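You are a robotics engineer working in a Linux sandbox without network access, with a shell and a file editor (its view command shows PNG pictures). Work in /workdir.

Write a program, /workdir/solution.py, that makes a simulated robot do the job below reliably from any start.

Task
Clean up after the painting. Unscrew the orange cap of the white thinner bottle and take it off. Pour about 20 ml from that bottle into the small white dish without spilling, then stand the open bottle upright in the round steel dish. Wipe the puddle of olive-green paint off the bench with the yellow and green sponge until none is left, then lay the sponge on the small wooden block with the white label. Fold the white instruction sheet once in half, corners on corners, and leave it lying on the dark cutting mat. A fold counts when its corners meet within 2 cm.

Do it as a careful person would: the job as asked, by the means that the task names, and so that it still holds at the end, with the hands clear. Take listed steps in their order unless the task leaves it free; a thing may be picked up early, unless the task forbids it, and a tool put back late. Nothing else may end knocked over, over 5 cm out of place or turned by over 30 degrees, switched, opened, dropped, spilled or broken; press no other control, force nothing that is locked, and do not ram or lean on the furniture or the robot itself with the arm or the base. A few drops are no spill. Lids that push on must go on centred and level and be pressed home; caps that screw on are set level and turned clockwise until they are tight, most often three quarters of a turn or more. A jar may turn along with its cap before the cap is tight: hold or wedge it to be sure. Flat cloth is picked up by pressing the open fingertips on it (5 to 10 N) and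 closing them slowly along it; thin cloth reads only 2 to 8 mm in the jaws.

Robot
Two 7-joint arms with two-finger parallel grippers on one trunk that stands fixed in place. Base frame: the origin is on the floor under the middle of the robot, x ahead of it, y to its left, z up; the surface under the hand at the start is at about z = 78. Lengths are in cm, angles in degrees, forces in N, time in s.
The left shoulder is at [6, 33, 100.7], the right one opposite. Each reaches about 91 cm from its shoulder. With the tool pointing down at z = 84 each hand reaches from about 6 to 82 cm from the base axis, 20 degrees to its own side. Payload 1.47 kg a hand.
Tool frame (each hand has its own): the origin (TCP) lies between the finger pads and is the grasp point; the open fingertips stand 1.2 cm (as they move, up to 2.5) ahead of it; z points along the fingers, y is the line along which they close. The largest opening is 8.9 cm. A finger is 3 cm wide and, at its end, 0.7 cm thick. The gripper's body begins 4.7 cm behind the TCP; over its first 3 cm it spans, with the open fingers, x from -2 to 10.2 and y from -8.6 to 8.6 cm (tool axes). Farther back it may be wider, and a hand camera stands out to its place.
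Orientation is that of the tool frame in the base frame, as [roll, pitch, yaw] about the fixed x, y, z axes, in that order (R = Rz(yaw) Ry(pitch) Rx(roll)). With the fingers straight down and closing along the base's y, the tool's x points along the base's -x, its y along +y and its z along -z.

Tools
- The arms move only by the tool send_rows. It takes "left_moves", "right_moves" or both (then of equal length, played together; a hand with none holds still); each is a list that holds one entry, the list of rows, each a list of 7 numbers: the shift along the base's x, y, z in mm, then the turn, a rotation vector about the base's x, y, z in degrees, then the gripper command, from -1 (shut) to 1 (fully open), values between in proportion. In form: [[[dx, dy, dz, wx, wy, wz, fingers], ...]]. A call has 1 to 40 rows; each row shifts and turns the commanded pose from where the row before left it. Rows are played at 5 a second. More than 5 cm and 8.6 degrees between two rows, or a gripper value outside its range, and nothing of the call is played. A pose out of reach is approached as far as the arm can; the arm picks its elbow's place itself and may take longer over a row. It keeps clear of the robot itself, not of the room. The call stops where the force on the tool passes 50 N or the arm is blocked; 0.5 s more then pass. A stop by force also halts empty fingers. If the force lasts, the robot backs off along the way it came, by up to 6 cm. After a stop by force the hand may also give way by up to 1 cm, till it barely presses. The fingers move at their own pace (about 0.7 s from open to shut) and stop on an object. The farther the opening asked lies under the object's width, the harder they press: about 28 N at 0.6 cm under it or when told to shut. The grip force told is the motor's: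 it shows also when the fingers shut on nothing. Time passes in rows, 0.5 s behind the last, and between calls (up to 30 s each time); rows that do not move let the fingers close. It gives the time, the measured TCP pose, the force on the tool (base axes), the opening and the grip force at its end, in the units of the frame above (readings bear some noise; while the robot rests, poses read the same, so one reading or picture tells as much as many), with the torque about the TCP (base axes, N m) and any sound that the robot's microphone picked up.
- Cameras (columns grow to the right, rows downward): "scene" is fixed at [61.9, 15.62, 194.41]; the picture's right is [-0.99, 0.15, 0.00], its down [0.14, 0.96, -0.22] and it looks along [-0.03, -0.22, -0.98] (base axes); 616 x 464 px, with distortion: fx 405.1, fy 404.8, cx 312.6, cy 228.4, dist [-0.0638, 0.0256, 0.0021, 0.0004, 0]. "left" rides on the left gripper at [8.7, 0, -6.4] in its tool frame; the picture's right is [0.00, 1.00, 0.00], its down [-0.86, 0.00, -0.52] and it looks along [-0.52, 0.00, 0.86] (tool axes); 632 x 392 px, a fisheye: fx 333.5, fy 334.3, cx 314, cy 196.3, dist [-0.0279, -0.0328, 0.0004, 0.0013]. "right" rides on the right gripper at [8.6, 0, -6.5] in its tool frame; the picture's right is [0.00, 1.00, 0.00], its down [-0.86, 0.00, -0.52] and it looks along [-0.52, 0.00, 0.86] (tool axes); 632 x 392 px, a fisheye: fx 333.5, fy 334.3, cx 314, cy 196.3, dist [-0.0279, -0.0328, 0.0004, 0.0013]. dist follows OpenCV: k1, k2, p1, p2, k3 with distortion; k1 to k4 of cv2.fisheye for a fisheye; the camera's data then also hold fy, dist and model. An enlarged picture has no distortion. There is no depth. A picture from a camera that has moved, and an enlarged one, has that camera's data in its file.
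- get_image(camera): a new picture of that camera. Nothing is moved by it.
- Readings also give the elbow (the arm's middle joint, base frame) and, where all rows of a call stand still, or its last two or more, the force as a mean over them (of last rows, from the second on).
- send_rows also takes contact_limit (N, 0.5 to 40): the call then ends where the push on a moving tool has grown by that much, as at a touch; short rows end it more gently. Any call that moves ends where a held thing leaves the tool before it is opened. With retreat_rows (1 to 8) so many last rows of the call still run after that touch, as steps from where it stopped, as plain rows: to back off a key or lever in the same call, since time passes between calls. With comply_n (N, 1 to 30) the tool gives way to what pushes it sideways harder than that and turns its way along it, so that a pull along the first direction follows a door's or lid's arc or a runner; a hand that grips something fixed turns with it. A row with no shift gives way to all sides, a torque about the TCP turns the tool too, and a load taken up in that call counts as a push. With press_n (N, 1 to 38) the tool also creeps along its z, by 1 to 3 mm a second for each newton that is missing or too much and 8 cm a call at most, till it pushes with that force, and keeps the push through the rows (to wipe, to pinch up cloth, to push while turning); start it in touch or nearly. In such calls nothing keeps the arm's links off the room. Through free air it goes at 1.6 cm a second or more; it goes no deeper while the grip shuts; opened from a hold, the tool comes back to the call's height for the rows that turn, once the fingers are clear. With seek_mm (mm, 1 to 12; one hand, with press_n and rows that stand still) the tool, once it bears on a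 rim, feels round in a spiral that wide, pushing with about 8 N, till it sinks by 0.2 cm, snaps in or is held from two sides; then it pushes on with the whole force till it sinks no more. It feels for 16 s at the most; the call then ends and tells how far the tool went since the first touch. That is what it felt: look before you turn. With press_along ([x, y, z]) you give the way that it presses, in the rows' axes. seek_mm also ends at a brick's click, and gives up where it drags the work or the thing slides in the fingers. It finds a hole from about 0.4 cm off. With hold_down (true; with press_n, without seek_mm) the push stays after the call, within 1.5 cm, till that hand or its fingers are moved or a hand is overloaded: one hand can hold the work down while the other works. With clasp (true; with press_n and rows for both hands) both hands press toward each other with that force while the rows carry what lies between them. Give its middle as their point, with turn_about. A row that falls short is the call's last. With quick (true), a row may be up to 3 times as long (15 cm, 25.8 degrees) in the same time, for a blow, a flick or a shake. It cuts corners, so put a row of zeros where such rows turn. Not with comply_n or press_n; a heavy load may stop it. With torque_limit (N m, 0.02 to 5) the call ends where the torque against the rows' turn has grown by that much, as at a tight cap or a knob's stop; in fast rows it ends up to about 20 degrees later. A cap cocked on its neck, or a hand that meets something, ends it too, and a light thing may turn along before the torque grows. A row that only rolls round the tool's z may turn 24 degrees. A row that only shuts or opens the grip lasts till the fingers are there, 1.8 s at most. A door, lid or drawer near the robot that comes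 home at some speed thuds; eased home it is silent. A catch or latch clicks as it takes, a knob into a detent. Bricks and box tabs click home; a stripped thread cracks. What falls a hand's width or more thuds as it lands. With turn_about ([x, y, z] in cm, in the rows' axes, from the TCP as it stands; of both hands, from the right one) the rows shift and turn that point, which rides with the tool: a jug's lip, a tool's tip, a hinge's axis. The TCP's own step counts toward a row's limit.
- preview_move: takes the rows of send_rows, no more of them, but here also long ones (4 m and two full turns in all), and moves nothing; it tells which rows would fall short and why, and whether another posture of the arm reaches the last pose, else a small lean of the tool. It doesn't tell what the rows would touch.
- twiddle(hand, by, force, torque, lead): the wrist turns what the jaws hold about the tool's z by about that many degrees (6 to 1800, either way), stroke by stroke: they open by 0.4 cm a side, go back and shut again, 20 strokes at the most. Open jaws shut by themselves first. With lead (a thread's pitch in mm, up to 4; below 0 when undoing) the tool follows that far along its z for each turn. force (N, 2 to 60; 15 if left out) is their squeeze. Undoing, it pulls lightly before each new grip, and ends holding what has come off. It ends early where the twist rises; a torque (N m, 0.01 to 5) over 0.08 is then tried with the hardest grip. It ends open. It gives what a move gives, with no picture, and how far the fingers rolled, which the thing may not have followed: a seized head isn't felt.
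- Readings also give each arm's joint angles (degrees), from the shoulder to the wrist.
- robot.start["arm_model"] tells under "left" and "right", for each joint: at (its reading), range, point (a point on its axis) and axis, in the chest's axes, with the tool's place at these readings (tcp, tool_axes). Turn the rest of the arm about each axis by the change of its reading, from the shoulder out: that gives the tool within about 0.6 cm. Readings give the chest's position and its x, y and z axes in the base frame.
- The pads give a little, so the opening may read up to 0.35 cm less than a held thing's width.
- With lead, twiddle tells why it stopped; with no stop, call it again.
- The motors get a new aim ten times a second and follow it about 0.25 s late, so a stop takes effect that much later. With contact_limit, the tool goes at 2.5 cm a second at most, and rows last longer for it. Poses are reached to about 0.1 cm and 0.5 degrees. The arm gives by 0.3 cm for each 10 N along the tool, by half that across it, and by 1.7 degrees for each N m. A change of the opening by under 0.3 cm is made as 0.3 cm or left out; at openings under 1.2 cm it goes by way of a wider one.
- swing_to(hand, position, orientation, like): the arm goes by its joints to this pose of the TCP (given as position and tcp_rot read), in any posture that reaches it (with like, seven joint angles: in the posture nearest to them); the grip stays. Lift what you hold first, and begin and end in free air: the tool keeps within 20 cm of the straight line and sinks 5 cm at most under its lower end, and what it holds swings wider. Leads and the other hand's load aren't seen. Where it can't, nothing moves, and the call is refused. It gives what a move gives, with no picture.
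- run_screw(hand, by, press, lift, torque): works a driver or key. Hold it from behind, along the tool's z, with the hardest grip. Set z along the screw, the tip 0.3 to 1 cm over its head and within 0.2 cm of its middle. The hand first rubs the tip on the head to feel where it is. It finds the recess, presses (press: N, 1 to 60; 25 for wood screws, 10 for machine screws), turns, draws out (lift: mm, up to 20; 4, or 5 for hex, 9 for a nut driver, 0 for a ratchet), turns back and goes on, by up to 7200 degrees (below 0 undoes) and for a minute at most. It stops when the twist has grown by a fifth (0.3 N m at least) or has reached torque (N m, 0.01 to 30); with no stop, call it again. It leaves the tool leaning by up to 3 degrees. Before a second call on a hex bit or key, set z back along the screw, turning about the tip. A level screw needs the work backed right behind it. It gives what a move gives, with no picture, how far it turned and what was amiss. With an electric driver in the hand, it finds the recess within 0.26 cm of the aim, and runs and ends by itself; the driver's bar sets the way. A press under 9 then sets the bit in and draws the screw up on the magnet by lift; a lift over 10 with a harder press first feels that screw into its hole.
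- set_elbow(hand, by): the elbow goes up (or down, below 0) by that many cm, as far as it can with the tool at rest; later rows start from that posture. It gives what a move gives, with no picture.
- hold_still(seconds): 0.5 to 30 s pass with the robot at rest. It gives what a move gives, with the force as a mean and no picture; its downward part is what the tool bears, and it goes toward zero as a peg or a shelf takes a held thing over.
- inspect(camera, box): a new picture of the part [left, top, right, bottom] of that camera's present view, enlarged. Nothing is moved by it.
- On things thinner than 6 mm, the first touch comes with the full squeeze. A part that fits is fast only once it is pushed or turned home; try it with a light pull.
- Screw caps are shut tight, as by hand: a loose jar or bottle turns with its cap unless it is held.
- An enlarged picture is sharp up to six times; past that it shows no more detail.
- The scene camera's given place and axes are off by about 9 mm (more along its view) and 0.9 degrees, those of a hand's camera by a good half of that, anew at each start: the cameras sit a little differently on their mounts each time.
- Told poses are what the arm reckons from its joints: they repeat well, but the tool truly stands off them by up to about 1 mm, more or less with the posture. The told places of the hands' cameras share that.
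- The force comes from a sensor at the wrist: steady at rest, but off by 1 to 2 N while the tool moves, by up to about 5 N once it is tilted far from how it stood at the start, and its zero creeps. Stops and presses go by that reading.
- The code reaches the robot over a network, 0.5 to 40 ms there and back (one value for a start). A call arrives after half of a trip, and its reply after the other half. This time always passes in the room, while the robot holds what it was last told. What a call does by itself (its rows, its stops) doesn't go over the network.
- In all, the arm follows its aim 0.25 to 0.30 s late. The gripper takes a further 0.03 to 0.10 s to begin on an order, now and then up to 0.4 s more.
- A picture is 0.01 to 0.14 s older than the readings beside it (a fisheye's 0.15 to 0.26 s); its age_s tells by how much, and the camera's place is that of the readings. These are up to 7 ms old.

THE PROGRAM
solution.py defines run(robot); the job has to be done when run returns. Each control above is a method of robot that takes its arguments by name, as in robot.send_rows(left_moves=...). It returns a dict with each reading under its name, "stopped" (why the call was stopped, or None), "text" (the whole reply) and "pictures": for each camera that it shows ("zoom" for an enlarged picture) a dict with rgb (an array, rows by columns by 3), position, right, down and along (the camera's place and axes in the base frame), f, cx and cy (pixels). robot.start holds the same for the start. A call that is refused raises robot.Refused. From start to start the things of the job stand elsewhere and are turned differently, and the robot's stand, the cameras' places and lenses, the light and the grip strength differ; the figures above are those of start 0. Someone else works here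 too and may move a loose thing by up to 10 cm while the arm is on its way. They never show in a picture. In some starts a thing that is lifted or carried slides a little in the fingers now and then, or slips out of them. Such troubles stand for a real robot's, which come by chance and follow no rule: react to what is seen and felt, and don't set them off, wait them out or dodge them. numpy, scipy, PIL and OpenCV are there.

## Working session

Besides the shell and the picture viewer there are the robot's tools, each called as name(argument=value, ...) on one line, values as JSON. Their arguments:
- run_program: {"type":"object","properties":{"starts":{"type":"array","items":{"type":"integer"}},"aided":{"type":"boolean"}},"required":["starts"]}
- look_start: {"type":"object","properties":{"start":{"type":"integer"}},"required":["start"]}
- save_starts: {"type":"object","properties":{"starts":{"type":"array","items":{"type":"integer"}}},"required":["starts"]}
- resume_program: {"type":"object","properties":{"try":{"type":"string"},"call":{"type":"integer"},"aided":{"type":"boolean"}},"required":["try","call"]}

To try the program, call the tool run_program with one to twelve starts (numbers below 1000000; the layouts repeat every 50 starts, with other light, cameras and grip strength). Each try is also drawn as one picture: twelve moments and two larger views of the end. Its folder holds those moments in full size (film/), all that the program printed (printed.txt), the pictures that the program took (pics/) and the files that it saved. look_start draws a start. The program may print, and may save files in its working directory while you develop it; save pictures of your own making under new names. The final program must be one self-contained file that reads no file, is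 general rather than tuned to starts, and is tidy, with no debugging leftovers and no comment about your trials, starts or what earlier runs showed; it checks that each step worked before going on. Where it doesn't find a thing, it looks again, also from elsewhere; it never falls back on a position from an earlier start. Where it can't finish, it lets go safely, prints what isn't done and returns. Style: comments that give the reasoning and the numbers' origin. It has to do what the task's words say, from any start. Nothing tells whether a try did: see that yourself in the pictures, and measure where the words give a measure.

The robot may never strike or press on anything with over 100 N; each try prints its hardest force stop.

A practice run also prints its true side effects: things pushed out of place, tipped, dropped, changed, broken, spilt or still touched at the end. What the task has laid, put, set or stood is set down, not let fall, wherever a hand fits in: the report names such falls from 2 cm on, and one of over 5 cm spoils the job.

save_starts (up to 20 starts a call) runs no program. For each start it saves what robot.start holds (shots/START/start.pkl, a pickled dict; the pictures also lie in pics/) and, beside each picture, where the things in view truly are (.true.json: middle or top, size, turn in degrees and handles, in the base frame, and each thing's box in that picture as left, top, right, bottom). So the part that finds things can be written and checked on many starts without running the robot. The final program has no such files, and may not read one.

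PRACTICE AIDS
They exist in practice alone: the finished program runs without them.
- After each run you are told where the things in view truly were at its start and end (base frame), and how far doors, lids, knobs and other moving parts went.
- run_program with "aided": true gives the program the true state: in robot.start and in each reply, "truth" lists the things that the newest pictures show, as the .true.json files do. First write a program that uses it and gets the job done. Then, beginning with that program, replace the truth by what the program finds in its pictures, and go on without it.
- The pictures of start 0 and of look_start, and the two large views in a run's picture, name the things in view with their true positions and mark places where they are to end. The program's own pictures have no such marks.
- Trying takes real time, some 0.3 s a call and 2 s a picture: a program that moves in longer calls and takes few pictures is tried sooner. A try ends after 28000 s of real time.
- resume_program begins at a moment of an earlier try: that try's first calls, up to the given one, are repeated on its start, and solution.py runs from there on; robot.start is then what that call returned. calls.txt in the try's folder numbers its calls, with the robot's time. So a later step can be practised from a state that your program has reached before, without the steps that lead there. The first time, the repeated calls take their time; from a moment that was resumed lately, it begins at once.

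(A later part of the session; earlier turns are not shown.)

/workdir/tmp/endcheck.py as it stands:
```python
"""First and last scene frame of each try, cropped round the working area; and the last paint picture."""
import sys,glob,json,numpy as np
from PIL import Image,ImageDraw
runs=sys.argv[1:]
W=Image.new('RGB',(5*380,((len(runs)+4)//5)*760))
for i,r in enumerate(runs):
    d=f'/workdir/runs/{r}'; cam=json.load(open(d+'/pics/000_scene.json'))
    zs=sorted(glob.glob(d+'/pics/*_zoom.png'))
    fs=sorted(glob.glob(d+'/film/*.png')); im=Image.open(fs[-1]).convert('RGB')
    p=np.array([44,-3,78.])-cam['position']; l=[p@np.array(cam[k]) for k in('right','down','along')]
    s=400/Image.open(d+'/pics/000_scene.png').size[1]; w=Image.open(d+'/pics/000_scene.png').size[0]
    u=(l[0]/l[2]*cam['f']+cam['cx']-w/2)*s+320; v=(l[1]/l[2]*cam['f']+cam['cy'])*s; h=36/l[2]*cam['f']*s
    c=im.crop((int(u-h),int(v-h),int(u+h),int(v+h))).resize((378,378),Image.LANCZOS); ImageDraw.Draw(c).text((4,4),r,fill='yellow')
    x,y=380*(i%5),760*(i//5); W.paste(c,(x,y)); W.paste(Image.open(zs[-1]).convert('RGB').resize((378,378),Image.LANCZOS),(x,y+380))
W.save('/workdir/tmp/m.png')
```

run_program(starts=[16027,16001,16010,16012,16014,16019,16021,16030,16035,16040,16043,16047])

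```text
start 16027: the program ran to its end; ended at 655 s after 333 calls; force stops 0; side effects: none; picture: runs/069_start16027/film.png
truly, at the start (base frame, cm): thinner bottle middle [30.1, -38.4, 83.8], turned -74.0 degrees; white mixing dish middle [43.5, -31.1, 79.1], turned -50.0 degrees; dish top [36.8, 35.2, 79.4], turned 179.0 degrees; sponge middle [25.1, 19.0, 79.6]; wooden display base middle [32.5, -17.0, 78.9], turned -167.0 degrees; instruction sheet middle [60.7, -2.5, 78.3], its own corners [[45.2, 6.8, 78.0], [46.7, -13.9, 78.0], [76.1, -11.8, 78.3], [74.6, 8.9, 78.4]], 100% lying open; cutting mat top [70.3, -1.2, 78.3], turned -90.0 degrees; thinner cap middle [30.1, -38.4, 89.2], turned -74.0 degrees; tweezer leg middle [48.7, -70.9, 78.4], turned to -0.0 degrees (shut 0.0, open 6.0); steel tweezers middle [49.3, -71.7, 78.4], turned -90.0 degrees; pencil middle [55.0, -62.5, 78.4], turned -2.0 degrees; curved black tubing middle [60.0, 13.8, 78.4]; steel parts dish middle [36.8, 35.2, 80.1], turned 179.0 degrees; narrow sprue middle [64.8, 20.7, 78.7], turned -90.0 degrees; timer dial middle [52.5, -38.5, 82.8], turned to 0.0 degrees (shut 0.0, open 355.0); magnifying glass middle [60.0, -75.0, 78.9], turned -20.0 degrees
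truly, at the end (base frame, cm): thinner bottle middle [36.5, 35.2, 85.2], turned -144.0 degrees; white mixing dish middle [43.5, -31.1, 79.1], turned -50.0 degrees; sponge middle [32.5, -17.1, 81.3]; wooden display base middle [32.5, -17.0, 78.9], turned -167.0 degrees; instruction sheet middle [66.9, -4.5, 78.5], its own corners [[73.4, 6.3, 78.4], [74.6, -14.4, 78.6], [74.6, -14.5, 78.3], [73.5, 6.3, 78.4]], 52% lying open; cutting mat top [70.3, -1.2, 78.3], turned -90.0 degrees; thinner cap middle [40.0, 51.4, 78.7], turned -119.0 degrees; steel parts dish middle [36.8, 35.2, 80.1], turned 179.0 degrees; timer dial middle [52.5, -38.5, 82.8], turned to 0.0 degrees (shut 0.0, open 355.0); wooden stirrer middle [50.7, 55.5, 78.1], turned -88.0 degrees; kitchen timer middle [52.5, -38.5, 79.7], turned -90.0 degrees; yellow paint brush middle [54.2, 54.0, 78.2], turned -96.0 degrees; pencil middle [55.0, -62.5, 78.4], turned -2.0 degrees; blue paint brush middle [58.1, 56.5, 78.3], turned -85.0 degrees; tweezer leg middle [48.7, -70.9, 78.4], turned to -0.0 degrees (shut 0.0, open 6.0); steel tweezers middle [49.3, -71.7, 78.4], turned -90.0 degrees
truly, parts that move: tweezer leg turns from 0 (shut) to 6 (open) degrees: -0 at the start, -0 to -0 on the way, -0 at the end; timer dial turns from 0 (shut) to 355 (open) degrees: 0 at the start, 0 to 0 on the way, 0 at the end; lamp head turns from -25 (shut) to 45 (open) degrees: 0 at the start, 0 to 0 on the way, 0 at the end; right mouse button turns from 0 (shut) to 2 (open) degrees: -0 at the start, -0 to -0 on the way, -0 at the end; left mouse button turns from 0 (shut) to 2 (open) degrees: -0 at the start, -0 to -0 on the way, -0 at the end; scroll wheel turns from 0 (shut) to 360 (open) degrees: 0 at the start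, 0 to 0 on the way, 0 at the end; nipper handle turns from 0 (shut) to 18 (open) degrees: -0 at the start, -0 to -0 on the way, -0 at the end
By its level, the white dish holds 20.8 ml.
The job is done.

start 16001: the program ran to its end; ended at 631 s after 325 calls; force stops 0; side effects: none; picture: runs/069_start16001/film.png
truly, at the start (base frame, cm): thinner bottle middle [42.9, -27.0, 83.8], turned 173.0 degrees; white mixing dish middle [32.6, -21.9, 79.1], turned -138.0 degrees; dish top [45.3, 39.7, 79.4], turned 33.0 degrees; sponge middle [30.8, 33.6, 79.6]; wooden display base middle [33.2, -34.9, 78.9], turned 180.0 degrees; instruction sheet middle [65.7, -2.5, 78.3], its own corners [[50.2, 6.8, 78.0], [51.7, -13.9, 78.0], [81.1, -11.8, 78.3], [79.6, 8.9, 78.4]], 100% lying open; cutting mat top [75.3, -1.2, 78.3], turned -90.0 degrees; thinner cap middle [42.9, -27.0, 89.2], turned 173.0 degrees; timer dial middle [57.5, -38.5, 82.8], turned to 0.0 degrees (shut 0.0, open 355.0); kitchen timer middle [57.5, -38.5, 79.7], turned -90.0 degrees; black computer mouse middle [63.0, -26.9, 80.1], turned -87.0 degrees; left mouse button middle [65.3, -25.0, 81.0], turned to -0.0 degrees (shut 0.0, open 2.0); right mouse button middle [65.6, -28.5, 81.0], turned to -0.0 degrees (shut 0.0, open 2.0); steel parts dish middle [45.3, 39.7, 80.1], turned 33.0 degrees
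truly, at the end (base frame, cm): thinner bottle middle [44.7, 39.7, 85.2], turned 81.0 degrees; white mixing dish middle [32.6, -21.9, 79.1], turned -138.0 degrees; dish top [45.3, 39.7, 79.4], turned 33.0 degrees; sponge middle [33.2, -34.8, 81.3]; wooden display base middle [33.2, -34.9, 78.9], turned 180.0 degrees; instruction sheet middle [71.9, -4.6, 78.7], its own corners [[78.1, 6.3, 78.5], [79.7, -14.4, 78.5], [79.9, -14.3, 78.3], [78.2, 6.4, 78.4]], 52% lying open; cutting mat top [75.3, -1.2, 78.3], turned -90.0 degrees; thinner cap middle [35.9, 52.9, 78.7], turned 102.0 degrees; steel parts dish middle [45.3, 39.7, 80.1], turned 33.0 degrees; timer dial middle [57.5, -38.5, 82.8], turned to 0.0 degrees (shut 0.0, open 355.0); wooden stirrer middle [55.7, 55.5, 78.1], turned -88.0 degrees; kitchen timer middle [57.5, -38.5, 79.7], turned -90.0 degrees; yellow paint brush middle [59.2, 54.0, 78.2], turned -96.0 degrees; pencil middle [60.0, -62.5, 78.4], turned -2.0 degrees; tweezer leg middle [53.7, -70.9, 78.4], turned to -0.0 degrees (shut 0.0, open 6.0); steel tweezers middle [54.3, -71.7, 78.4], turned -90.0 degrees
truly, parts that move: timer dial turns from 0 (shut) to 355 (open) degrees: 0 at the start, 0 to 0 on the way, 0 at the end; left mouse button turns from 0 (shut) to 2 (open) degrees: -0 at the start, -0 to -0 on the way, -0 at the end; right mouse button turns from 0 (shut) to 2 (open) degrees: -0 at the start, -0 to -0 on the way, -0 at the end; lamp head turns from -25 (shut) to 45 (open) degrees: 0 at the start, 0 to 0 on the way, 0 at the end; scroll wheel turns from 0 (shut) to 360 (open) degrees: 0 at the start, 0 to 0 on the way, 0 at the end; tweezer leg turns from 0 (shut) to 6 (open) degrees: -0 at the start, -0 to -0 on the way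, -0 at the end; nipper handle turns from 0 (shut) to 18 (open) degrees: -0 at the start, -0 to -0 on the way, -0 at the end
By its level, the white dish holds 20.2 ml.
The job is done.

start 16010: the program ran to its end; ended at 589 s after 303 calls; force stops 0; side effects: none; picture: runs/069_start16010/film.png
truly, at the start (base frame, cm): thinner bottle middle [33.5, -42.2, 83.8], turned 99.0 degrees; white mixing dish middle [35.0, -9.0, 79.1], turned 0.0 degrees; dish top [37.8, 38.1, 79.4], turned 27.0 degrees; sponge middle [35.6, 10.5, 79.6]; wooden display base middle [32.8, -29.8, 78.9], turned 142.0 degrees; instruction sheet middle [65.7, -2.5, 78.3], its own corners [[50.2, 6.8, 78.0], [51.7, -13.9, 78.0], [81.1, -11.8, 78.3], [79.6, 8.9, 78.4]], 100% lying open; cutting mat top [75.3, -1.2, 78.3], turned -90.0 degrees; thinner cap middle [33.5, -42.2, 89.2], turned 99.0 degrees; timer dial middle [57.5, -38.5, 82.8], turned to 0.0 degrees (shut 0.0, open 355.0); kitchen timer middle [57.5, -38.5, 79.7], turned -90.0 degrees; right mouse button middle [65.6, -28.5, 81.0], turned to -0.0 degrees (shut 0.0, open 2.0); black computer mouse middle [63.0, -26.9, 80.1], turned -87.0 degrees; left mouse button middle [65.3, -25.0, 81.0], turned to -0.0 degrees (shut 0.0, open 2.0); pencil middle [60.0, -62.5, 78.4], turned -2.0 degrees; tweezer leg middle [53.7, -70.9, 78.4], turned to -0.0 degrees (shut 0.0, open 6.0); steel tweezers middle [54.3, -71.7, 78.4], turned -90.0 degrees
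truly, at the end (base frame, cm): thinner bottle middle [37.7, 38.1, 85.2], turned 33.0 degrees; white mixing dish middle [35.0, -9.0, 79.1], turned 0.0 degrees; sponge middle [32.9, -30.0, 81.3]; wooden display base middle [32.8, -29.8, 78.9], turned 142.0 degrees; instruction sheet middle [72.8, -4.6, 78.6], its own corners [[79.1, 6.2, 78.4], [80.5, -14.4, 78.4], [80.6, -14.5, 78.3], [79.3, 6.2, 78.4]], 51% lying open; cutting mat top [75.3, -1.2, 78.3], turned -90.0 degrees; thinner cap middle [44.7, 53.6, 78.7], turned 56.0 degrees; steel parts dish middle [37.8, 38.1, 80.1], turned 27.0 degrees; timer dial middle [57.5, -38.5, 82.8], turned to 0.0 degrees (shut 0.0, open 355.0); wooden stirrer middle [55.7, 55.5, 78.1], turned -88.0 degrees; kitchen timer middle [57.5, -38.5, 79.7], turned -90.0 degrees; yellow paint brush middle [59.2, 54.1, 78.2], turned -96.0 degrees; pencil middle [60.0, -62.5, 78.4], turned -2.0 degrees; tweezer leg middle [53.7, -70.9, 78.4], turned to -0.0 degrees (shut 0.0, open 6.0); steel tweezers middle [54.3, -71.7, 78.4], turned -90.0 degrees; blue paint brush middle [63.1, 56.5, 78.3], turned -85.0 degrees
truly, parts that move: timer dial turns from 0 (shut) to 355 (open) degrees: 0 at the start, 0 to 0 on the way, 0 at the end; right mouse button turns from 0 (shut) to 2 (open) degrees: -0 at the start, -0 to -0 on the way, -0 at the end; left mouse button turns from 0 (shut) to 2 (open) degrees: -0 at the start, -0 to -0 on the way, -0 at the end; tweezer leg turns from 0 (shut) to 6 (open) degrees: -0 at the start, -0 to -0 on the way, -0 at the end; scroll wheel turns from 0 (shut) to 360 (open) degrees: 0 at the start, 0 to 0 on the way, 0 at the end; nipper handle turns from 0 (shut) to 18 (open) degrees: -0 at the start, -0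 to -0 on the way, -0 at the end
By its level, the white dish holds 18.6 ml.
The job is done.

start 16012: the program ran to its end; ended at 627 s after 314 calls; force stops 0; side effects: none; picture: runs/069_start16012/film.png
truly, at the start (base frame, cm): thinner bottle middle [46.4, -40.6, 83.8], turned 5.0 degrees; white mixing dish middle [33.2, 1.7, 79.1], turned 176.0 degrees; dish top [53.2, 31.1, 79.4], turned 102.0 degrees; sponge middle [37.4, 23.2, 79.6]; wooden display base middle [35.9, -17.9, 78.9], turned -64.0 degrees; instruction sheet middle [70.7, -2.5, 78.3], its own corners [[55.2, 6.8, 78.0], [56.7, -13.9, 78.0], [86.1, -11.8, 78.3], [84.6, 8.9, 78.4]], 100% lying open; cutting mat top [80.3, -1.2, 78.3], turned -90.0 degrees; thinner cap middle [46.4, -40.6, 89.2], turned 5.0 degrees; timer dial middle [62.5, -38.5, 82.8], turned to 0.0 degrees (shut 0.0, open 355.0); steel parts dish middle [53.2, 31.1, 80.1], turned 102.0 degrees; kitchen timer middle [62.5, -38.5, 79.7], turned -90.0 degrees; black computer mouse middle [68.0, -26.9, 80.1], turned -87.0 degrees; narrow sprue middle [74.8, 20.7, 78.7], turned -90.0 degrees
truly, at the end (base frame, cm): thinner bottle middle [52.9, 31.2, 85.2], turned -78.0 degrees; white mixing dish middle [33.2, 1.7, 79.1], turned 176.0 degrees; dish top [53.2, 31.1, 79.4], turned 102.0 degrees; sponge middle [36.0, -18.0, 81.3]; wooden display base middle [35.9, -17.9, 78.9], turned -64.0 degrees; instruction sheet middle [74.8, -4.7, 78.7], its own corners [[80.9, 6.3, 78.7], [82.8, -14.4, 78.4], [82.9, -14.5, 78.3], [81.1, 6.3, 78.4]], 52% lying open; cutting mat top [80.3, -1.2, 78.3], turned -90.0 degrees; thinner cap middle [40.1, 44.9, 78.7], turned -55.0 degrees; steel parts dish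 middle [53.2, 31.1, 80.1], turned 102.0 degrees; timer dial middle [62.5, -38.5, 82.8], turned to 0.0 degrees (shut 0.0, open 355.0); wooden stirrer middle [60.7, 55.5, 78.1], turned -88.0 degrees; kitchen timer middle [62.5, -38.5, 79.7], turned -90.0 degrees; yellow paint brush middle [64.2, 54.0, 78.2], turned -96.0 degrees; tweezer leg middle [58.7, -70.9, 78.4], turned to -0.0 degrees (shut 0.0, open 6.0); steel tweezers middle [59.3, -71.7, 78.4], turned -90.0 degrees; pencil middle [65.0, -62.5, 78.4], turned -2.0 degrees
truly, parts that move: timer dial turns from 0 (shut) to 355 (open) degrees: 0 at the start, 0 to 0 on the way, 0 at the end; lamp head turns from -25 (shut) to 45 (open) degrees: 0 at the start, 0 to 0 on the way, 0 at the end; left mouse button turns from 0 (shut) to 2 (open) degrees: -0 at the start, -0 to -0 on the way, -0 at the end; right mouse button turns from 0 (shut) to 2 (open) degrees: -0 at the start, -0 to -0 on the way, -0 at the end; scroll wheel turns from 0 (shut) to 360 (open) degrees: 0 at the start, 0 to 0 on the way, 0 at the end; tweezer leg turns from 0 (shut) to 6 (open) degrees: -0 at the start, -0 to -0 on the way, -0 at the end; nipper handle turns from 0 (shut) to 18 (open) degrees: -0 at the start, -0 to -0 on the way, -0 at the end
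By its level, the white dish holds 18.1 ml.
The job is done.

start 16014: the program ran to its end; ended at 659 s after 343 calls; force stops 0; side effects: none; picture: runs/069_start16014/film.png
truly, at the start (base frame, cm): thinner bottle middle [35.9, -47.4, 83.8], turned -171.0 degrees; white mixing dish middle [31.5, -13.2, 79.1], turned -75.0 degrees; dish top [39.0, 38.8, 79.4], turned -84.0 degrees; sponge middle [48.9, 17.9, 79.6]; wooden display base middle [29.1, -32.0, 78.9], turned -141.0 degrees; instruction sheet middle [65.7, -2.5, 78.3], its own corners [[50.2, 6.8, 78.0], [51.7, -13.9, 78.0], [81.1, -11.8, 78.3], [79.6, 8.9, 78.4]], 100% lying open; cutting mat top [75.3, -1.2, 78.3], turned -90.0 degrees; thinner cap middle [35.9, -47.4, 89.2], turned -171.0 degrees; timer dial middle [57.5, -38.5, 82.8], turned to 0.0 degrees (shut 0.0, open 355.0); kitchen timer middle [57.5, -38.5, 79.7], turned -90.0 degrees; black computer mouse middle [63.0, -26.9, 80.1], turned -87.0 degrees; right mouse button middle [65.6, -28.5, 81.0], turned to -0.0 degrees (shut 0.0, open 2.0); left mouse button middle [65.3, -25.0, 81.0], turned to -0.0 degrees (shut 0.0, open 2.0); curved black tubing middle [65.0, 13.8, 78.4]; nipper handle middle [75.9, -26.9, 78.7], turned to -0.0 degrees (shut 0.0, open 18.0); blue sprue nippers middle [75.9, -23.1, 78.7], turned -90.0 degrees
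truly, at the end (base frame, cm): thinner bottle middle [38.9, 38.7, 85.2], turned 147.0 degrees; white mixing dish middle [31.5, -13.2, 79.1], turned -75.0 degrees; dish top [39.0, 38.8, 79.4], turned -84.0 degrees; sponge middle [29.0, -32.2, 81.3]; wooden display base middle [29.1, -32.0, 78.9], turned -141.0 degrees; instruction sheet middle [72.0, -4.7, 78.6], its own corners [[78.3, 6.2, 78.4], [79.8, -14.5, 78.4], [79.9, -14.6, 78.3], [78.5, 6.2, 78.4]], 52% lying open; cutting mat top [75.3, -1.2, 78.3], turned -90.0 degrees; steel parts dish middle [39.0, 38.8, 80.1], turned -84.0 degrees; thinner cap middle [49.4, 51.1, 78.7], turned 145.0 degrees; timer dial middle [57.5, -38.5, 82.8], turned to 0.0 degrees (shut 0.0, open 355.0); wooden stirrer middle [55.7, 55.5, 78.1], turned -88.0 degrees; kitchen timer middle [57.5, -38.5, 79.7], turned -90.0 degrees; yellow paint brush middle [59.2, 54.0, 78.2], turned -96.0 degrees; pencil middle [60.0, -62.5, 78.4], turned -2.0 degrees; tweezer leg middle [53.7, -70.9, 78.4], turned to -0.0 degrees (shut 0.0, open 6.0); steel tweezers middle [54.3, -71.7, 78.4], turned -90.0 degrees
truly, parts that move: timer dial turns from 0 (shut) to 355 (open) degrees: 0 at the start, 0 to 0 on the way, 0 at the end; right mouse button turns from 0 (shut) to 2 (open) degrees: -0 at the start, -0 to -0 on the way, -0 at the end; left mouse button turns from 0 (shut) to 2 (open) degrees: -0 at the start, -0 to -0 on the way, -0 at the end; nipper handle turns from 0 (shut) to 18 (open) degrees: -0 at the start, -0 to -0 on the way, -0 at the end; lamp head turns from -25 (shut) to 45 (open) degrees: 0 at the start, 0 to 0 on the way, 0 at the end; scroll wheel turns from 0 (shut) to 360 (open) degrees: 0 at the start, 0 to 0 on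 the way, 0 at the end; tweezer leg turns from 0 (shut) to 6 (open) degrees: -0 at the start, -0 to -0 on the way, -0 at the end
By its level, the white dish holds 20.8 ml.
The job is done.

start 16019: the program ran to its end; ended at 551 s after 294 calls; force stops 0; side effects: none; picture: runs/069_start16019/film.png
truly, at the start (base frame, cm): thinner bottle middle [31.9, -5.9, 83.8], turned -41.0 degrees; white mixing dish middle [28.1, -19.4, 79.1], turned -9.0 degrees; dish top [26.0, 39.1, 79.4], turned -134.0 degrees; sponge middle [39.4, 21.3, 79.6]; wooden display base middle [38.0, -36.9, 78.9], turned 137.0 degrees; instruction sheet middle [60.7, 2.5, 78.3], its own corners [[45.2, 11.8, 78.0], [46.7, -8.9, 78.0], [76.1, -6.8, 78.3], [74.6, 13.9, 78.4]], 100% lying open; cutting mat top [70.3, 3.8, 78.3], turned -90.0 degrees; thinner cap middle [31.9, -5.9, 89.2], turned -41.0 degrees; timer dial middle [52.5, -33.5, 82.8], turned to 0.0 degrees (shut 0.0, open 355.0); kitchen timer middle [52.5, -33.5, 79.7], turned -90.0 degrees; black computer mouse middle [58.0, -21.9, 80.1], turned -87.0 degrees; left mouse button middle [60.3, -20.0, 81.0], turned to -0.0 degrees (shut 0.0, open 2.0); right mouse button middle [60.6, -23.5, 81.0], turned to -0.0 degrees (shut 0.0, open 2.0); curved black tubing middle [60.0, 18.8, 78.4]; steel parts dish middle [26.0, 39.1, 80.1], turned -134.0 degrees; narrow sprue middle [64.8, 25.7, 78.7], turned -90.0 degrees
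truly, at the end (base frame, cm): thinner bottle middle [25.8, 39.2, 85.2], turned -142.0 degrees; white mixing dish middle [28.1, -19.4, 79.1], turned -9.0 degrees; dish top [26.0, 39.1, 79.4], turned -134.0 degrees; sponge middle [38.0, -36.9, 81.3]; wooden display base middle [38.0, -36.9, 78.9], turned 137.0 degrees; instruction sheet middle [66.9, 0.2, 78.6], its own corners [[73.2, 11.1, 78.5], [74.6, -9.7, 78.4], [74.8, -9.6, 78.3], [73.4, 11.1, 78.4]], 52% lying open; cutting mat top [70.3, 3.8, 78.3], turned -90.0 degrees; thinner cap middle [40.1, 45.0, 78.7], turned -143.0 degrees; steel parts dish middle [26.0, 39.1, 80.1], turned -134.0 degrees; timer dial middle [52.5, -33.5, 82.8], turned to 0.0 degrees (shut 0.0, open 355.0); wooden stirrer middle [50.7, 60.5, 78.1], turned -88.0 degrees; lamp head middle [69.0, 46.8, 117.3], turned to 0.0 degrees (shut -25.0, open 45.0); tweezer leg middle [48.7, -65.9, 78.4], turned to -0.0 degrees (shut 0.0, open 6.0); pencil middle [55.0, -57.5, 78.4], turned -2.0 degrees; steel tweezers middle [49.3, -66.7, 78.4], turned -90.0 degrees; yellow paint brush middle [54.2, 59.0, 78.2], turned -96.0 degrees
truly, parts that move: timer dial turns from 0 (shut) to 355 (open) degrees: 0 at the start, 0 to 0 on the way, 0 at the end; left mouse button turns from 0 (shut) to 2 (open) degrees: -0 at the start, -0 to -0 on the way, -0 at the end; right mouse button turns from 0 (shut) to 2 (open) degrees: -0 at the start, -0 to -0 on the way, -0 at the end; nipper handle turns from 0 (shut) to 18 (open) degrees: -0 at the start, -0 to -0 on the way, -0 at the end; lamp head turns from -25 (shut) to 45 (open) degrees: 0 at the start, 0 to 0 on the way, 0 at the end; scroll wheel turns from 0 (shut) to 360 (open) degrees: 0 at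 the start, 0 to 0 on the way, 0 at the end; tweezer leg turns from 0 (shut) to 6 (open) degrees: -0 at the start, -0 to -0 on the way, -0 at the end
By its level, the white dish holds 20.2 ml.
The job is done.

start 16021: the program ran to its end; ended at 629 s after 307 calls; force stops 0; side effects: none; picture: runs/069_start16021/film.png
truly, at the start (base frame, cm): thinner bottle middle [38.7, -17.3, 83.8], turned -19.0 degrees; white mixing dish middle [29.1, -23.0, 79.1], turned -106.0 degrees; dish top [32.0, 40.0, 79.4], turned 129.0 degrees; sponge middle [29.1, 21.4, 79.6]; wooden display base middle [27.3, -41.0, 78.9], turned 170.0 degrees; instruction sheet middle [60.7, -2.5, 78.3], its own corners [[45.2, 6.8, 78.0], [46.7, -13.9, 78.0], [76.1, -11.8, 78.3], [74.6, 8.9, 78.4]], 100% lying open; cutting mat top [70.3, -1.2, 78.3], turned -90.0 degrees; thinner cap middle [38.7, -17.3, 89.2], turned -19.0 degrees; timer dial middle [52.5, -38.5, 82.8], turned to 0.0 degrees (shut 0.0, open 355.0); kitchen timer middle [52.5, -38.5, 79.7], turned -90.0 degrees; black computer mouse middle [58.0, -26.9, 80.1], turned -87.0 degrees; right mouse button middle [60.6, -28.5, 81.0], turned to -0.0 degrees (shut 0.0, open 2.0); left mouse button middle [60.3, -25.0, 81.0], turned to -0.0 degrees (shut 0.0, open 2.0); nipper handle middle [70.9, -26.9, 78.7], turned to -0.0 degrees (shut 0.0, open 18.0); blue sprue nippers middle [70.9, -23.1, 78.7], turned -90.0 degrees; broad sanding stick middle [75.2, -30.0, 78.5], turned -154.0 degrees
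truly, at the end (base frame, cm): thinner bottle middle [31.8, 40.0, 85.2], turned -117.0 degrees; white mixing dish middle [29.1, -23.0, 79.1], turned -106.0 degrees; dish top [32.0, 40.0, 79.4], turned 129.0 degrees; sponge middle [27.3, -41.0, 81.3]; wooden display base middle [27.3, -41.0, 78.9], turned 170.0 degrees; instruction sheet middle [67.0, -4.6, 78.5], its own corners [[73.6, 5.9, 78.8], [74.5, -14.8, 79.3], [74.9, -14.5, 78.3], [73.6, 6.2, 78.4]], 52% lying open; cutting mat top [70.3, -1.2, 78.3], turned -90.0 degrees; steel parts dish middle [32.0, 40.0, 80.1], turned 129.0 degrees; thinner cap middle [44.2, 46.0, 78.7], turned -124.0 degrees; timer dial middle [52.5, -38.5, 82.8], turned to 0.0 degrees (shut 0.0, open 355.0); wooden stirrer middle [50.7, 55.5, 78.1], turned -88.0 degrees; kitchen timer middle [52.5, -38.5, 79.7], turned -90.0 degrees; yellow paint brush middle [54.2, 54.0, 78.2], turned -96.0 degrees; lamp head middle [69.0, 41.8, 117.3], turned to 0.0 degrees (shut -25.0, open 45.0); pencil middle [55.0, -62.5, 78.4], turned -2.0 degrees; blue paint brush middle [58.1, 56.5, 78.3], turned -85.0 degrees
truly, parts that move: timer dial turns from 0 (shut) to 355 (open) degrees: 0 at the start, 0 to 0 on the way, 0 at the end; right mouse button turns from 0 (shut) to 2 (open) degrees: -0 at the start, -0 to -0 on the way, -0 at the end; left mouse button turns from 0 (shut) to 2 (open) degrees: -0 at the start, -0 to -0 on the way, -0 at the end; nipper handle turns from 0 (shut) to 18 (open) degrees: -0 at the start, -0 to -0 on the way, -0 at the end; lamp head turns from -25 (shut) to 45 (open) degrees: 0 at the start, 0 to 0 on the way, 0 at the end; scroll wheel turns from 0 (shut) to 360 (open) degrees: 0 at the start, 0 to 0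 on the way, 0 at the end; tweezer leg turns from 0 (shut) to 6 (open) degrees: -0 at the start, -0 to -0 on the way, -0 at the end
By its level, the white dish holds 19.7 ml.
The job is done.

start 16030: the program ran to its end; ended at 585 s after 312 calls; force stops 0; side effects: none; picture: runs/069_start16030/film.png
truly, at the start (base frame, cm): thinner bottle middle [47.1, -37.5, 83.8], turned 133.0 degrees; white mixing dish middle [41.4, -11.1, 79.1], turned 176.0 degrees; dish top [37.6, 32.4, 79.4], turned 118.0 degrees; sponge middle [44.5, 13.7, 79.6]; wooden display base middle [28.8, -32.6, 78.9], turned 110.0 degrees; instruction sheet middle [65.7, -2.5, 78.3], its own corners [[50.2, 6.8, 78.0], [51.7, -13.9, 78.0], [81.1, -11.8, 78.3], [79.6, 8.9, 78.4]], 100% lying open; cutting mat top [75.3, -1.2, 78.3], turned -90.0 degrees; thinner cap middle [47.1, -37.5, 89.2], turned 133.0 degrees; steel parts dish middle [37.6, 32.4, 80.1], turned 118.0 degrees; narrow sprue middle [69.8, 20.7, 78.7], turned -90.0 degrees; timer dial middle [57.5, -38.5, 82.8], turned to 0.0 degrees (shut 0.0, open 355.0); kitchen timer middle [57.5, -38.5, 79.7], turned -90.0 degrees; black rubber tyre middle [78.7, 12.2, 79.0]; lamp head middle [74.0, 41.8, 117.3], turned to 0.0 degrees (shut -25.0, open 45.0); black computer mouse middle [63.0, -26.9, 80.1], turned -87.0 degrees
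truly, at the end (base frame, cm): thinner bottle middle [37.7, 32.4, 85.2], turned 43.0 degrees; white mixing dish middle [41.4, -11.1, 79.1], turned 176.0 degrees; sponge middle [28.9, -32.7, 81.3]; wooden display base middle [28.8, -32.6, 78.9], turned 110.0 degrees; instruction sheet middle [72.1, -4.7, 78.5], its own corners [[78.5, 6.1, 78.8], [79.9, -14.7, 78.7], [80.4, -14.2, 78.3], [78.2, 6.5, 78.4]], 52% lying open; cutting mat top [75.3, -1.2, 78.3], turned -90.0 degrees; thinner cap middle [39.6, 49.2, 78.7], turned 80.0 degrees; steel parts dish middle [37.6, 32.4, 80.1], turned 118.0 degrees; timer dial middle [57.5, -38.5, 82.8], turned to 0.0 degrees (shut 0.0, open 355.0); wooden stirrer middle [55.7, 55.5, 78.1], turned -88.0 degrees; kitchen timer middle [57.5, -38.5, 79.7], turned -90.0 degrees; yellow paint brush middle [59.2, 54.0, 78.2], turned -96.0 degrees; pencil middle [60.0, -62.5, 78.4], turned -2.0 degrees; tweezer leg middle [53.7, -70.9, 78.4], turned to -0.0 degrees (shut 0.0, open 6.0); steel tweezers middle [54.3, -71.7, 78.4], turned -90.0 degrees; lamp head middle [74.0, 41.8, 117.3], turned to 0.0 degrees (shut -25.0, open 45.0)
truly, parts that move: timer dial turns from 0 (shut) to 355 (open) degrees: 0 at the start, 0 to 0 on the way, 0 at the end; lamp head turns from -25 (shut) to 45 (open) degrees: 0 at the start, 0 to 0 on the way, 0 at the end; left mouse button turns from 0 (shut) to 2 (open) degrees: -0 at the start, -0 to -0 on the way, -0 at the end; right mouse button turns from 0 (shut) to 2 (open) degrees: -0 at the start, -0 to -0 on the way, -0 at the end; scroll wheel turns from 0 (shut) to 360 (open) degrees: 0 at the start, 0 to 0 on the way, 0 at the end; tweezer leg turns from 0 (shut) to 6 (open) degrees: -0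 at the start, -0 to -0 on the way, -0 at the end; nipper handle turns from 0 (shut) to 18 (open) degrees: -0 at the start, -0 to -0 on the way, -0 at the end
By its level, the white dish holds 18.6 ml.
The job is done.

start 16035: the program ran to its end; ended at 607 s after 315 calls; force stops 0; side effects: none; picture: runs/069_start16035/film.png
truly, at the start (base frame, cm): thinner bottle middle [45.2, 0.2, 83.8], turned -107.0 degrees; white mixing dish middle [31.6, -1.2, 79.1], turned -31.0 degrees; dish top [38.2, 48.9, 79.4], turned 31.0 degrees; sponge middle [40.8, 31.3, 79.6]; wooden display base middle [28.0, -27.8, 78.9], turned -1.0 degrees; instruction sheet middle [65.7, 7.5, 78.3], its own corners [[50.2, 16.8, 78.0], [51.7, -3.9, 78.0], [81.1, -1.8, 78.3], [79.7, 18.9, 78.4]], 100% lying open; cutting mat top [75.3, 8.8, 78.3], turned -90.0 degrees; thinner cap middle [45.2, 0.2, 89.2], turned -107.0 degrees; timer dial middle [57.5, -28.5, 82.8], turned to 0.0 degrees (shut 0.0, open 355.0); black computer mouse middle [63.0, -16.9, 80.1], turned -87.0 degrees; left mouse button middle [65.3, -15.0, 81.0], turned to -0.0 degrees (shut 0.0, open 2.0); right mouse button middle [65.6, -18.5, 81.0], turned to -0.0 degrees (shut 0.0, open 2.0); kitchen timer middle [57.5, -28.5, 79.7], turned -90.0 degrees; curved black tubing middle [65.0, 23.8, 78.4]; steel parts dish middle [38.2, 48.9, 80.1], turned 31.0 degrees; blue sprue nippers middle [75.9, -13.1, 78.7], turned -90.0 degrees
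truly, at the end (base frame, cm): thinner bottle middle [38.0, 48.8, 85.2], turned 159.0 degrees; white mixing dish middle [31.6, -1.2, 79.1], turned -31.0 degrees; dish top [38.2, 48.9, 79.4], turned 31.0 degrees; sponge middle [28.1, -27.7, 81.3]; wooden display base middle [28.0, -27.8, 78.9], turned -1.0 degrees; instruction sheet middle [71.8, 5.2, 78.6], its own corners [[78.2, 16.1, 78.5], [79.5, -4.7, 78.4], [79.5, -4.8, 78.3], [78.3, 16.0, 78.3]], 51% lying open; cutting mat top [75.3, 8.8, 78.3], turned -90.0 degrees; steel parts dish middle [38.2, 48.9, 80.1], turned 31.0 degrees; thinner cap middle [51.9, 46.7, 78.7], turned 147.0 degrees; tweezer leg middle [53.7, -60.9, 78.4], turned to -0.0 degrees (shut 0.0, open 6.0); steel tweezers middle [54.3, -61.7, 78.4], turned -90.0 degrees; pencil middle [60.0, -52.5, 78.4], turned -2.0 degrees; wooden stirrer middle [55.7, 65.5, 78.1], turned -88.0 degrees; timer dial middle [57.5, -28.5, 82.8], turned to 0.0 degrees (shut 0.0, open 355.0); lamp head middle [74.0, 51.8, 117.3], turned to 0.0 degrees (shut -25.0, open 45.0); yellow paint brush middle [59.2, 64.0, 78.2], turned -96.0 degrees
truly, parts that move: timer dial turns from 0 (shut) to 355 (open) degrees: 0 at the start, 0 to 0 on the way, 0 at the end; left mouse button turns from 0 (shut) to 2 (open) degrees: -0 at the start, -0 to -0 on the way, -0 at the end; right mouse button turns from 0 (shut) to 2 (open) degrees: -0 at the start, -0 to -0 on the way, -0 at the end; nipper handle turns from 0 (shut) to 18 (open) degrees: -0 at the start, -0 to -0 on the way, -0 at the end; lamp head turns from -25 (shut) to 45 (open) degrees: 0 at the start, 0 to 0 on the way, 0 at the end; scroll wheel turns from 0 (shut) to 360 (open) degrees: 0 at the start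, 0 to 0 on the way, 0 at the end; tweezer leg turns from 0 (shut) to 6 (open) degrees: -0 at the start, -0 to -0 on the way, -0 at the end
By its level, the white dish holds 20.2 ml.
The job is done.

start 16040: the program ran to its end; ended at 642 s after 320 calls; force stops 0; side effects: none; picture: runs/069_start16040/film.png
truly, at the start (base frame, cm): thinner bottle middle [47.4, -32.7, 83.8], turned -115.0 degrees; white mixing dish middle [31.2, -5.7, 79.1], turned 112.0 degrees; dish top [35.7, 38.4, 79.4], turned -14.0 degrees; sponge middle [38.1, 19.0, 79.6]; wooden display base middle [34.0, -24.1, 78.9], turned -27.0 degrees; instruction sheet middle [65.7, 2.5, 78.3], its own corners [[50.2, 11.8, 78.0], [51.7, -8.9, 78.0], [81.1, -6.8, 78.3], [79.6, 13.9, 78.4]], 100% lying open; cutting mat top [75.3, 3.8, 78.3], turned -90.0 degrees; thinner cap middle [47.4, -32.7, 89.2], turned -115.0 degrees; timer dial middle [57.5, -33.5, 82.8], turned to 0.0 degrees (shut 0.0, open 355.0); kitchen timer middle [57.5, -33.5, 79.7], turned -90.0 degrees; black computer mouse middle [63.0, -21.9, 80.1], turned -87.0 degrees; right mouse button middle [65.6, -23.5, 81.0], turned to -0.0 degrees (shut 0.0, open 2.0); left mouse button middle [65.3, -20.0, 81.0], turned to -0.0 degrees (shut 0.0, open 2.0); pencil middle [60.0, -57.5, 78.4], turned -2.0 degrees; nipper handle middle [75.9, -21.9, 78.7], turned to -0.0 degrees (shut 0.0, open 18.0); blue sprue nippers middle [75.9, -18.1, 78.7], turned -90.0 degrees
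truly, at the end (base frame, cm): thinner bottle middle [35.1, 38.5, 85.2], turned 161.0 degrees; white mixing dish middle [31.2, -5.7, 79.1], turned 112.0 degrees; dish top [35.7, 38.4, 79.4], turned -14.0 degrees; sponge middle [33.9, -24.2, 81.3]; wooden display base middle [34.0, -24.1, 78.9], turned -27.0 degrees; instruction sheet middle [72.0, 0.5, 78.5], its own corners [[78.3, 11.4, 78.4], [79.9, -9.3, 78.4], [79.9, -9.4, 78.3], [78.4, 11.4, 78.4]], 52% lying open; cutting mat top [75.3, 3.8, 78.3], turned -90.0 degrees; steel parts dish middle [35.7, 38.4, 80.1], turned -14.0 degrees; thinner cap middle [45.3, 50.4, 78.7], turned -176.0 degrees; timer dial middle [57.5, -33.5, 82.8], turned to 0.0 degrees (shut 0.0, open 355.0); wooden stirrer middle [55.7, 60.5, 78.1], turned -88.0 degrees; tweezer leg middle [53.7, -65.9, 78.4], turned to -0.0 degrees (shut 0.0, open 6.0); steel tweezers middle [54.3, -66.7, 78.4], turned -90.0 degrees; pencil middle [60.0, -57.5, 78.4], turned -2.0 degrees; yellow paint brush middle [59.2, 59.0, 78.2], turned -96.0 degrees; kitchen timer middle [57.5, -33.5, 79.7], turned -90.0 degrees
truly, parts that move: timer dial turns from 0 (shut) to 355 (open) degrees: 0 at the start, 0 to 0 on the way, 0 at the end; right mouse button turns from 0 (shut) to 2 (open) degrees: -0 at the start, -0 to -0 on the way, -0 at the end; left mouse button turns from 0 (shut) to 2 (open) degrees: -0 at the start, -0 to -0 on the way, -0 at the end; nipper handle turns from 0 (shut) to 18 (open) degrees: -0 at the start, -0 to -0 on the way, -0 at the end; lamp head turns from -25 (shut) to 45 (open) degrees: 0 at the start, 0 to 0 on the way, 0 at the end; scroll wheel turns from 0 (shut) to 360 (open) degrees: 0 at the start, 0 to 0 on the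 way, 0 at the end; tweezer leg turns from 0 (shut) to 6 (open) degrees: -0 at the start, -0 to -0 on the way, -0 at the end
By its level, the white dish holds 20.2 ml.
The job is done.

start 16043: the program ran to its end; ended at 657 s after 332 calls; force stops 0; side effects: none; picture: runs/069_start16043/film.png
truly, at the start (base frame, cm): thinner bottle middle [41.7, -42.0, 83.8], turned -118.0 degrees; white mixing dish middle [28.7, -7.4, 79.1], turned -134.0 degrees; dish top [35.1, 36.4, 79.4], turned -172.0 degrees; sponge middle [48.4, 24.4, 79.6]; wooden display base middle [41.1, -29.1, 78.9], turned -141.0 degrees; instruction sheet middle [65.7, 2.5, 78.3], its own corners [[50.2, 11.8, 78.0], [51.7, -8.9, 78.0], [81.1, -6.8, 78.3], [79.6, 13.9, 78.4]], 100% lying open; cutting mat top [75.3, 3.8, 78.3], turned -90.0 degrees; thinner cap middle [41.7, -42.0, 89.2], turned -118.0 degrees; timer dial middle [57.5, -33.5, 82.8], turned to 0.0 degrees (shut 0.0, open 355.0); kitchen timer middle [57.5, -33.5, 79.7], turned -90.0 degrees; black computer mouse middle [63.0, -21.9, 80.1], turned -87.0 degrees; right mouse button middle [65.6, -23.5, 81.0], turned to -0.0 degrees (shut 0.0, open 2.0); left mouse button middle [65.3, -20.0, 81.0], turned to -0.0 degrees (shut 0.0, open 2.0); steel parts dish middle [35.1, 36.4, 80.1], turned -172.0 degrees
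truly, at the end (base frame, cm): thinner bottle middle [34.9, 36.4, 85.2], turned 175.0 degrees; white mixing dish middle [28.7, -7.4, 79.1], turned -134.0 degrees; sponge middle [41.0, -29.3, 81.3]; wooden display base middle [41.1, -29.1, 78.9], turned -141.0 degrees; instruction sheet middle [72.1, 0.3, 78.6], its own corners [[78.5, 11.1, 78.5], [79.9, -9.7, 78.4], [80.1, -9.5, 78.3], [78.4, 11.2, 78.4]], 52% lying open; cutting mat top [75.3, 3.8, 78.3], turned -90.0 degrees; thinner cap middle [42.8, 50.5, 78.7], turned -163.0 degrees; steel parts dish middle [35.1, 36.4, 80.1], turned -172.0 degrees; timer dial middle [57.5, -33.5, 82.8], turned to 0.0 degrees (shut 0.0, open 355.0); wooden stirrer middle [55.7, 60.5, 78.1], turned -88.0 degrees; tweezer leg middle [53.7, -65.9, 78.4], turned to -0.0 degrees (shut 0.0, open 6.0); steel tweezers middle [54.3, -66.7, 78.4], turned -90.0 degrees; pencil middle [60.0, -57.5, 78.4], turned -2.0 degrees; yellow paint brush middle [59.2, 59.0, 78.2], turned -96.0 degrees; kitchen timer middle [57.5, -33.5, 79.7], turned -90.0 degrees; blue paint brush middle [63.1, 61.5, 78.3], turned -85.0 degrees
truly, parts that move: timer dial turns from 0 (shut) to 355 (open) degrees: 0 at the start, 0 to 0 on the way, 0 at the end; right mouse button turns from 0 (shut) to 2 (open) degrees: -0 at the start, -0 to -0 on the way, -0 at the end; left mouse button turns from 0 (shut) to 2 (open) degrees: -0 at the start, -0 to -0 on the way, -0 at the end; scroll wheel turns from 0 (shut) to 360 (open) degrees: 0 at the start, 0 to 0 on the way, 0 at the end; tweezer leg turns from 0 (shut) to 6 (open) degrees: -0 at the start, -0 to -0 on the way, -0 at the end; nipper handle turns from 0 (shut) to 18 (open) degrees: -0 at the start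, -0 to -0 on the way, -0 at the end
By its level, the white dish holds 21.3 ml.
The job is done.

start 16047: the program ran to its end; ended at 615 s after 322 calls; force stops 0; side effects: none; picture: runs/069_start16047/film.png
truly, at the start (base frame, cm): thinner bottle middle [45.3, -31.7, 83.8], turned -128.0 degrees; white mixing dish middle [37.2, -17.5, 79.1], turned 88.0 degrees; dish top [42.8, 19.2, 79.4], turned 166.0 degrees; sponge middle [41.8, 39.1, 79.6]; wooden display base middle [37.9, -44.6, 78.9], turned 60.0 degrees; instruction sheet middle [65.7, 2.5, 78.3], its own corners [[50.2, 11.8, 78.0], [51.7, -8.9, 78.0], [81.1, -6.8, 78.3], [79.6, 13.9, 78.4]], 100% lying open; cutting mat top [75.3, 3.8, 78.3], turned -90.0 degrees; thinner cap middle [45.3, -31.7, 89.2], turned -128.0 degrees; steel parts dish middle [42.8, 19.2, 80.1], turned 166.0 degrees; timer dial middle [57.5, -33.5, 82.8], turned to 0.0 degrees (shut 0.0, open 355.0); curved black tubing middle [65.0, 18.8, 78.4]; kitchen timer middle [57.5, -33.5, 79.7], turned -90.0 degrees; narrow sprue middle [69.8, 25.7, 78.7], turned -90.0 degrees; black computer mouse middle [63.0, -21.9, 80.1], turned -87.0 degrees; right mouse button middle [65.6, -23.5, 81.0], turned to -0.0 degrees (shut 0.0, open 2.0); left mouse button middle [65.3, -20.0, 81.0], turned to -0.0 degrees (shut 0.0, open 2.0)
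truly, at the end (base frame, cm): thinner bottle middle [42.9, 19.1, 85.2], turned 128.0 degrees; white mixing dish middle [37.2, -17.5, 79.1], turned 88.0 degrees; sponge middle [38.0, -44.5, 81.3]; wooden display base middle [37.9, -44.6, 78.9], turned 60.0 degrees; instruction sheet middle [72.4, 0.6, 78.6], its own corners [[78.2, 11.7, 78.5], [80.6, -8.9, 78.4], [80.7, -8.9, 78.3], [78.4, 11.7, 78.4]], 52% lying open; cutting mat top [75.3, 3.8, 78.3], turned -90.0 degrees; thinner cap middle [48.9, 53.4, 78.7], turned 173.0 degrees; timer dial middle [57.5, -33.5, 82.8], turned to 0.0 degrees (shut 0.0, open 355.0); wooden stirrer middle [55.7, 60.5, 78.1], turned -88.0 degrees; tweezer leg middle [53.7, -65.9, 78.4], turned to -0.0 degrees (shut 0.0, open 6.0); steel tweezers middle [54.3, -66.7, 78.4], turned -90.0 degrees; pencil middle [60.0, -57.5, 78.4], turned -2.0 degrees; yellow paint brush middle [59.2, 59.0, 78.2], turned -96.0 degrees; kitchen timer middle [57.5, -33.5, 79.7], turned -90.0 degrees; lamp head middle [74.0, 46.8, 117.3], turned to 0.0 degrees (shut -25.0, open 45.0); steel parts dish middle [42.8, 19.2, 80.1], turned 166.0 degrees
truly, parts that move: timer dial turns from 0 (shut) to 355 (open) degrees: 0 at the start, 0 to 0 on the way, 0 at the end; right mouse button turns from 0 (shut) to 2 (open) degrees: -0 at the start, -0 to -0 on the way, -0 at the end; left mouse button turns from 0 (shut) to 2 (open) degrees: -0 at the start, -0 to -0 on the way, -0 at the end; lamp head turns from -25 (shut) to 45 (open) degrees: 0 at the start, 0 to 0 on the way, 0 at the end; scroll wheel turns from 0 (shut) to 360 (open) degrees: 0 at the start, 0 to 0 on the way, 0 at the end; tweezer leg turns from 0 (shut) to 6 (open) degrees: -0 at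 the start, -0 to -0 on the way, -0 at the end; nipper handle turns from 0 (shut) to 18 (open) degrees: -0 at the start, -0 to -0 on the way, -0 at the end
By its level, the white dish holds 19.2 ml.
The job is done.
```

```bash
cd /workdir && cmp solution.py runs/069_start16047/solution.py && echo same && sed -i 's/5\*380,((len(runs)+4)\/\/5)\*760/4*380,((len(runs)+3)\/\/4)*760/; s/380\*(i%5),760\*(i\/\/5)/380*(i%4),760*(i\/\/4)/' tmp/endcheck.py && python tmp/endcheck.py 069_start16027 069_start16001 069_start16010 069_start16012 069_start16014 069_start16019 069_start16021 069_start16030 && cp tmp/m.png tmp/m1.png && python tmp/endcheck.py 069_start16035 069_start16040 069_start16043 069_start16047 && cp tmp/m.png tmp/m2.png; for d in runs/069_start*; do echo "$d hold_still=$(grep -c hold_still $d/calls.txt) twiddle=$(grep -c twiddle $d/calls.txt) get_image=$(grep -c get_image $d/calls.txt) inspect=$(grep -c inspect $d/calls.txt) elbow=$(grep -c set_elbow $d/calls.txt)"; done; python -c "
import numpy as np
print(np.linalg.norm(np.array([74.5,-14.8,79.3])-[74.9,-14.5,78.3]), np.linalg.norm(np.array([79.9,-14.7,78.7])-[80.4,-14.2,78.3]))"
```

```text
same
runs/069_start16001 hold_still=0 twiddle=2 get_image=38 inspect=25 elbow=2
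runs/069_start16010 hold_still=0 twiddle=2 get_image=36 inspect=25 elbow=2
runs/069_start16012 hold_still=0 twiddle=2 get_image=37 inspect=27 elbow=2
runs/069_start16014 hold_still=0 twiddle=2 get_image=43 inspect=27 elbow=2
runs/069_start16019 hold_still=0 twiddle=2 get_image=36 inspect=29 elbow=2
runs/069_start16021 hold_still=0 twiddle=2 get_image=37 inspect=26 elbow=2
runs/069_start16027 hold_still=0 twiddle=2 get_image=38 inspect=29 elbow=2
runs/069_start16030 hold_still=0 twiddle=2 get_image=38 inspect=25 elbow=2
runs/069_start16035 hold_still=0 twiddle=2 get_image=37 inspect=26 elbow=2
runs/069_start16040 hold_still=0 twiddle=2 get_image=36 inspect=27 elbow=2
runs/069_start16043 hold_still=0 twiddle=2 get_image=38 inspect=26 elbow=2
runs/069_start16047 hold_still=0 twiddle=2 get_image=38 inspect=24 elbow=2
1.1180339887498971 0.8124038404635988
```

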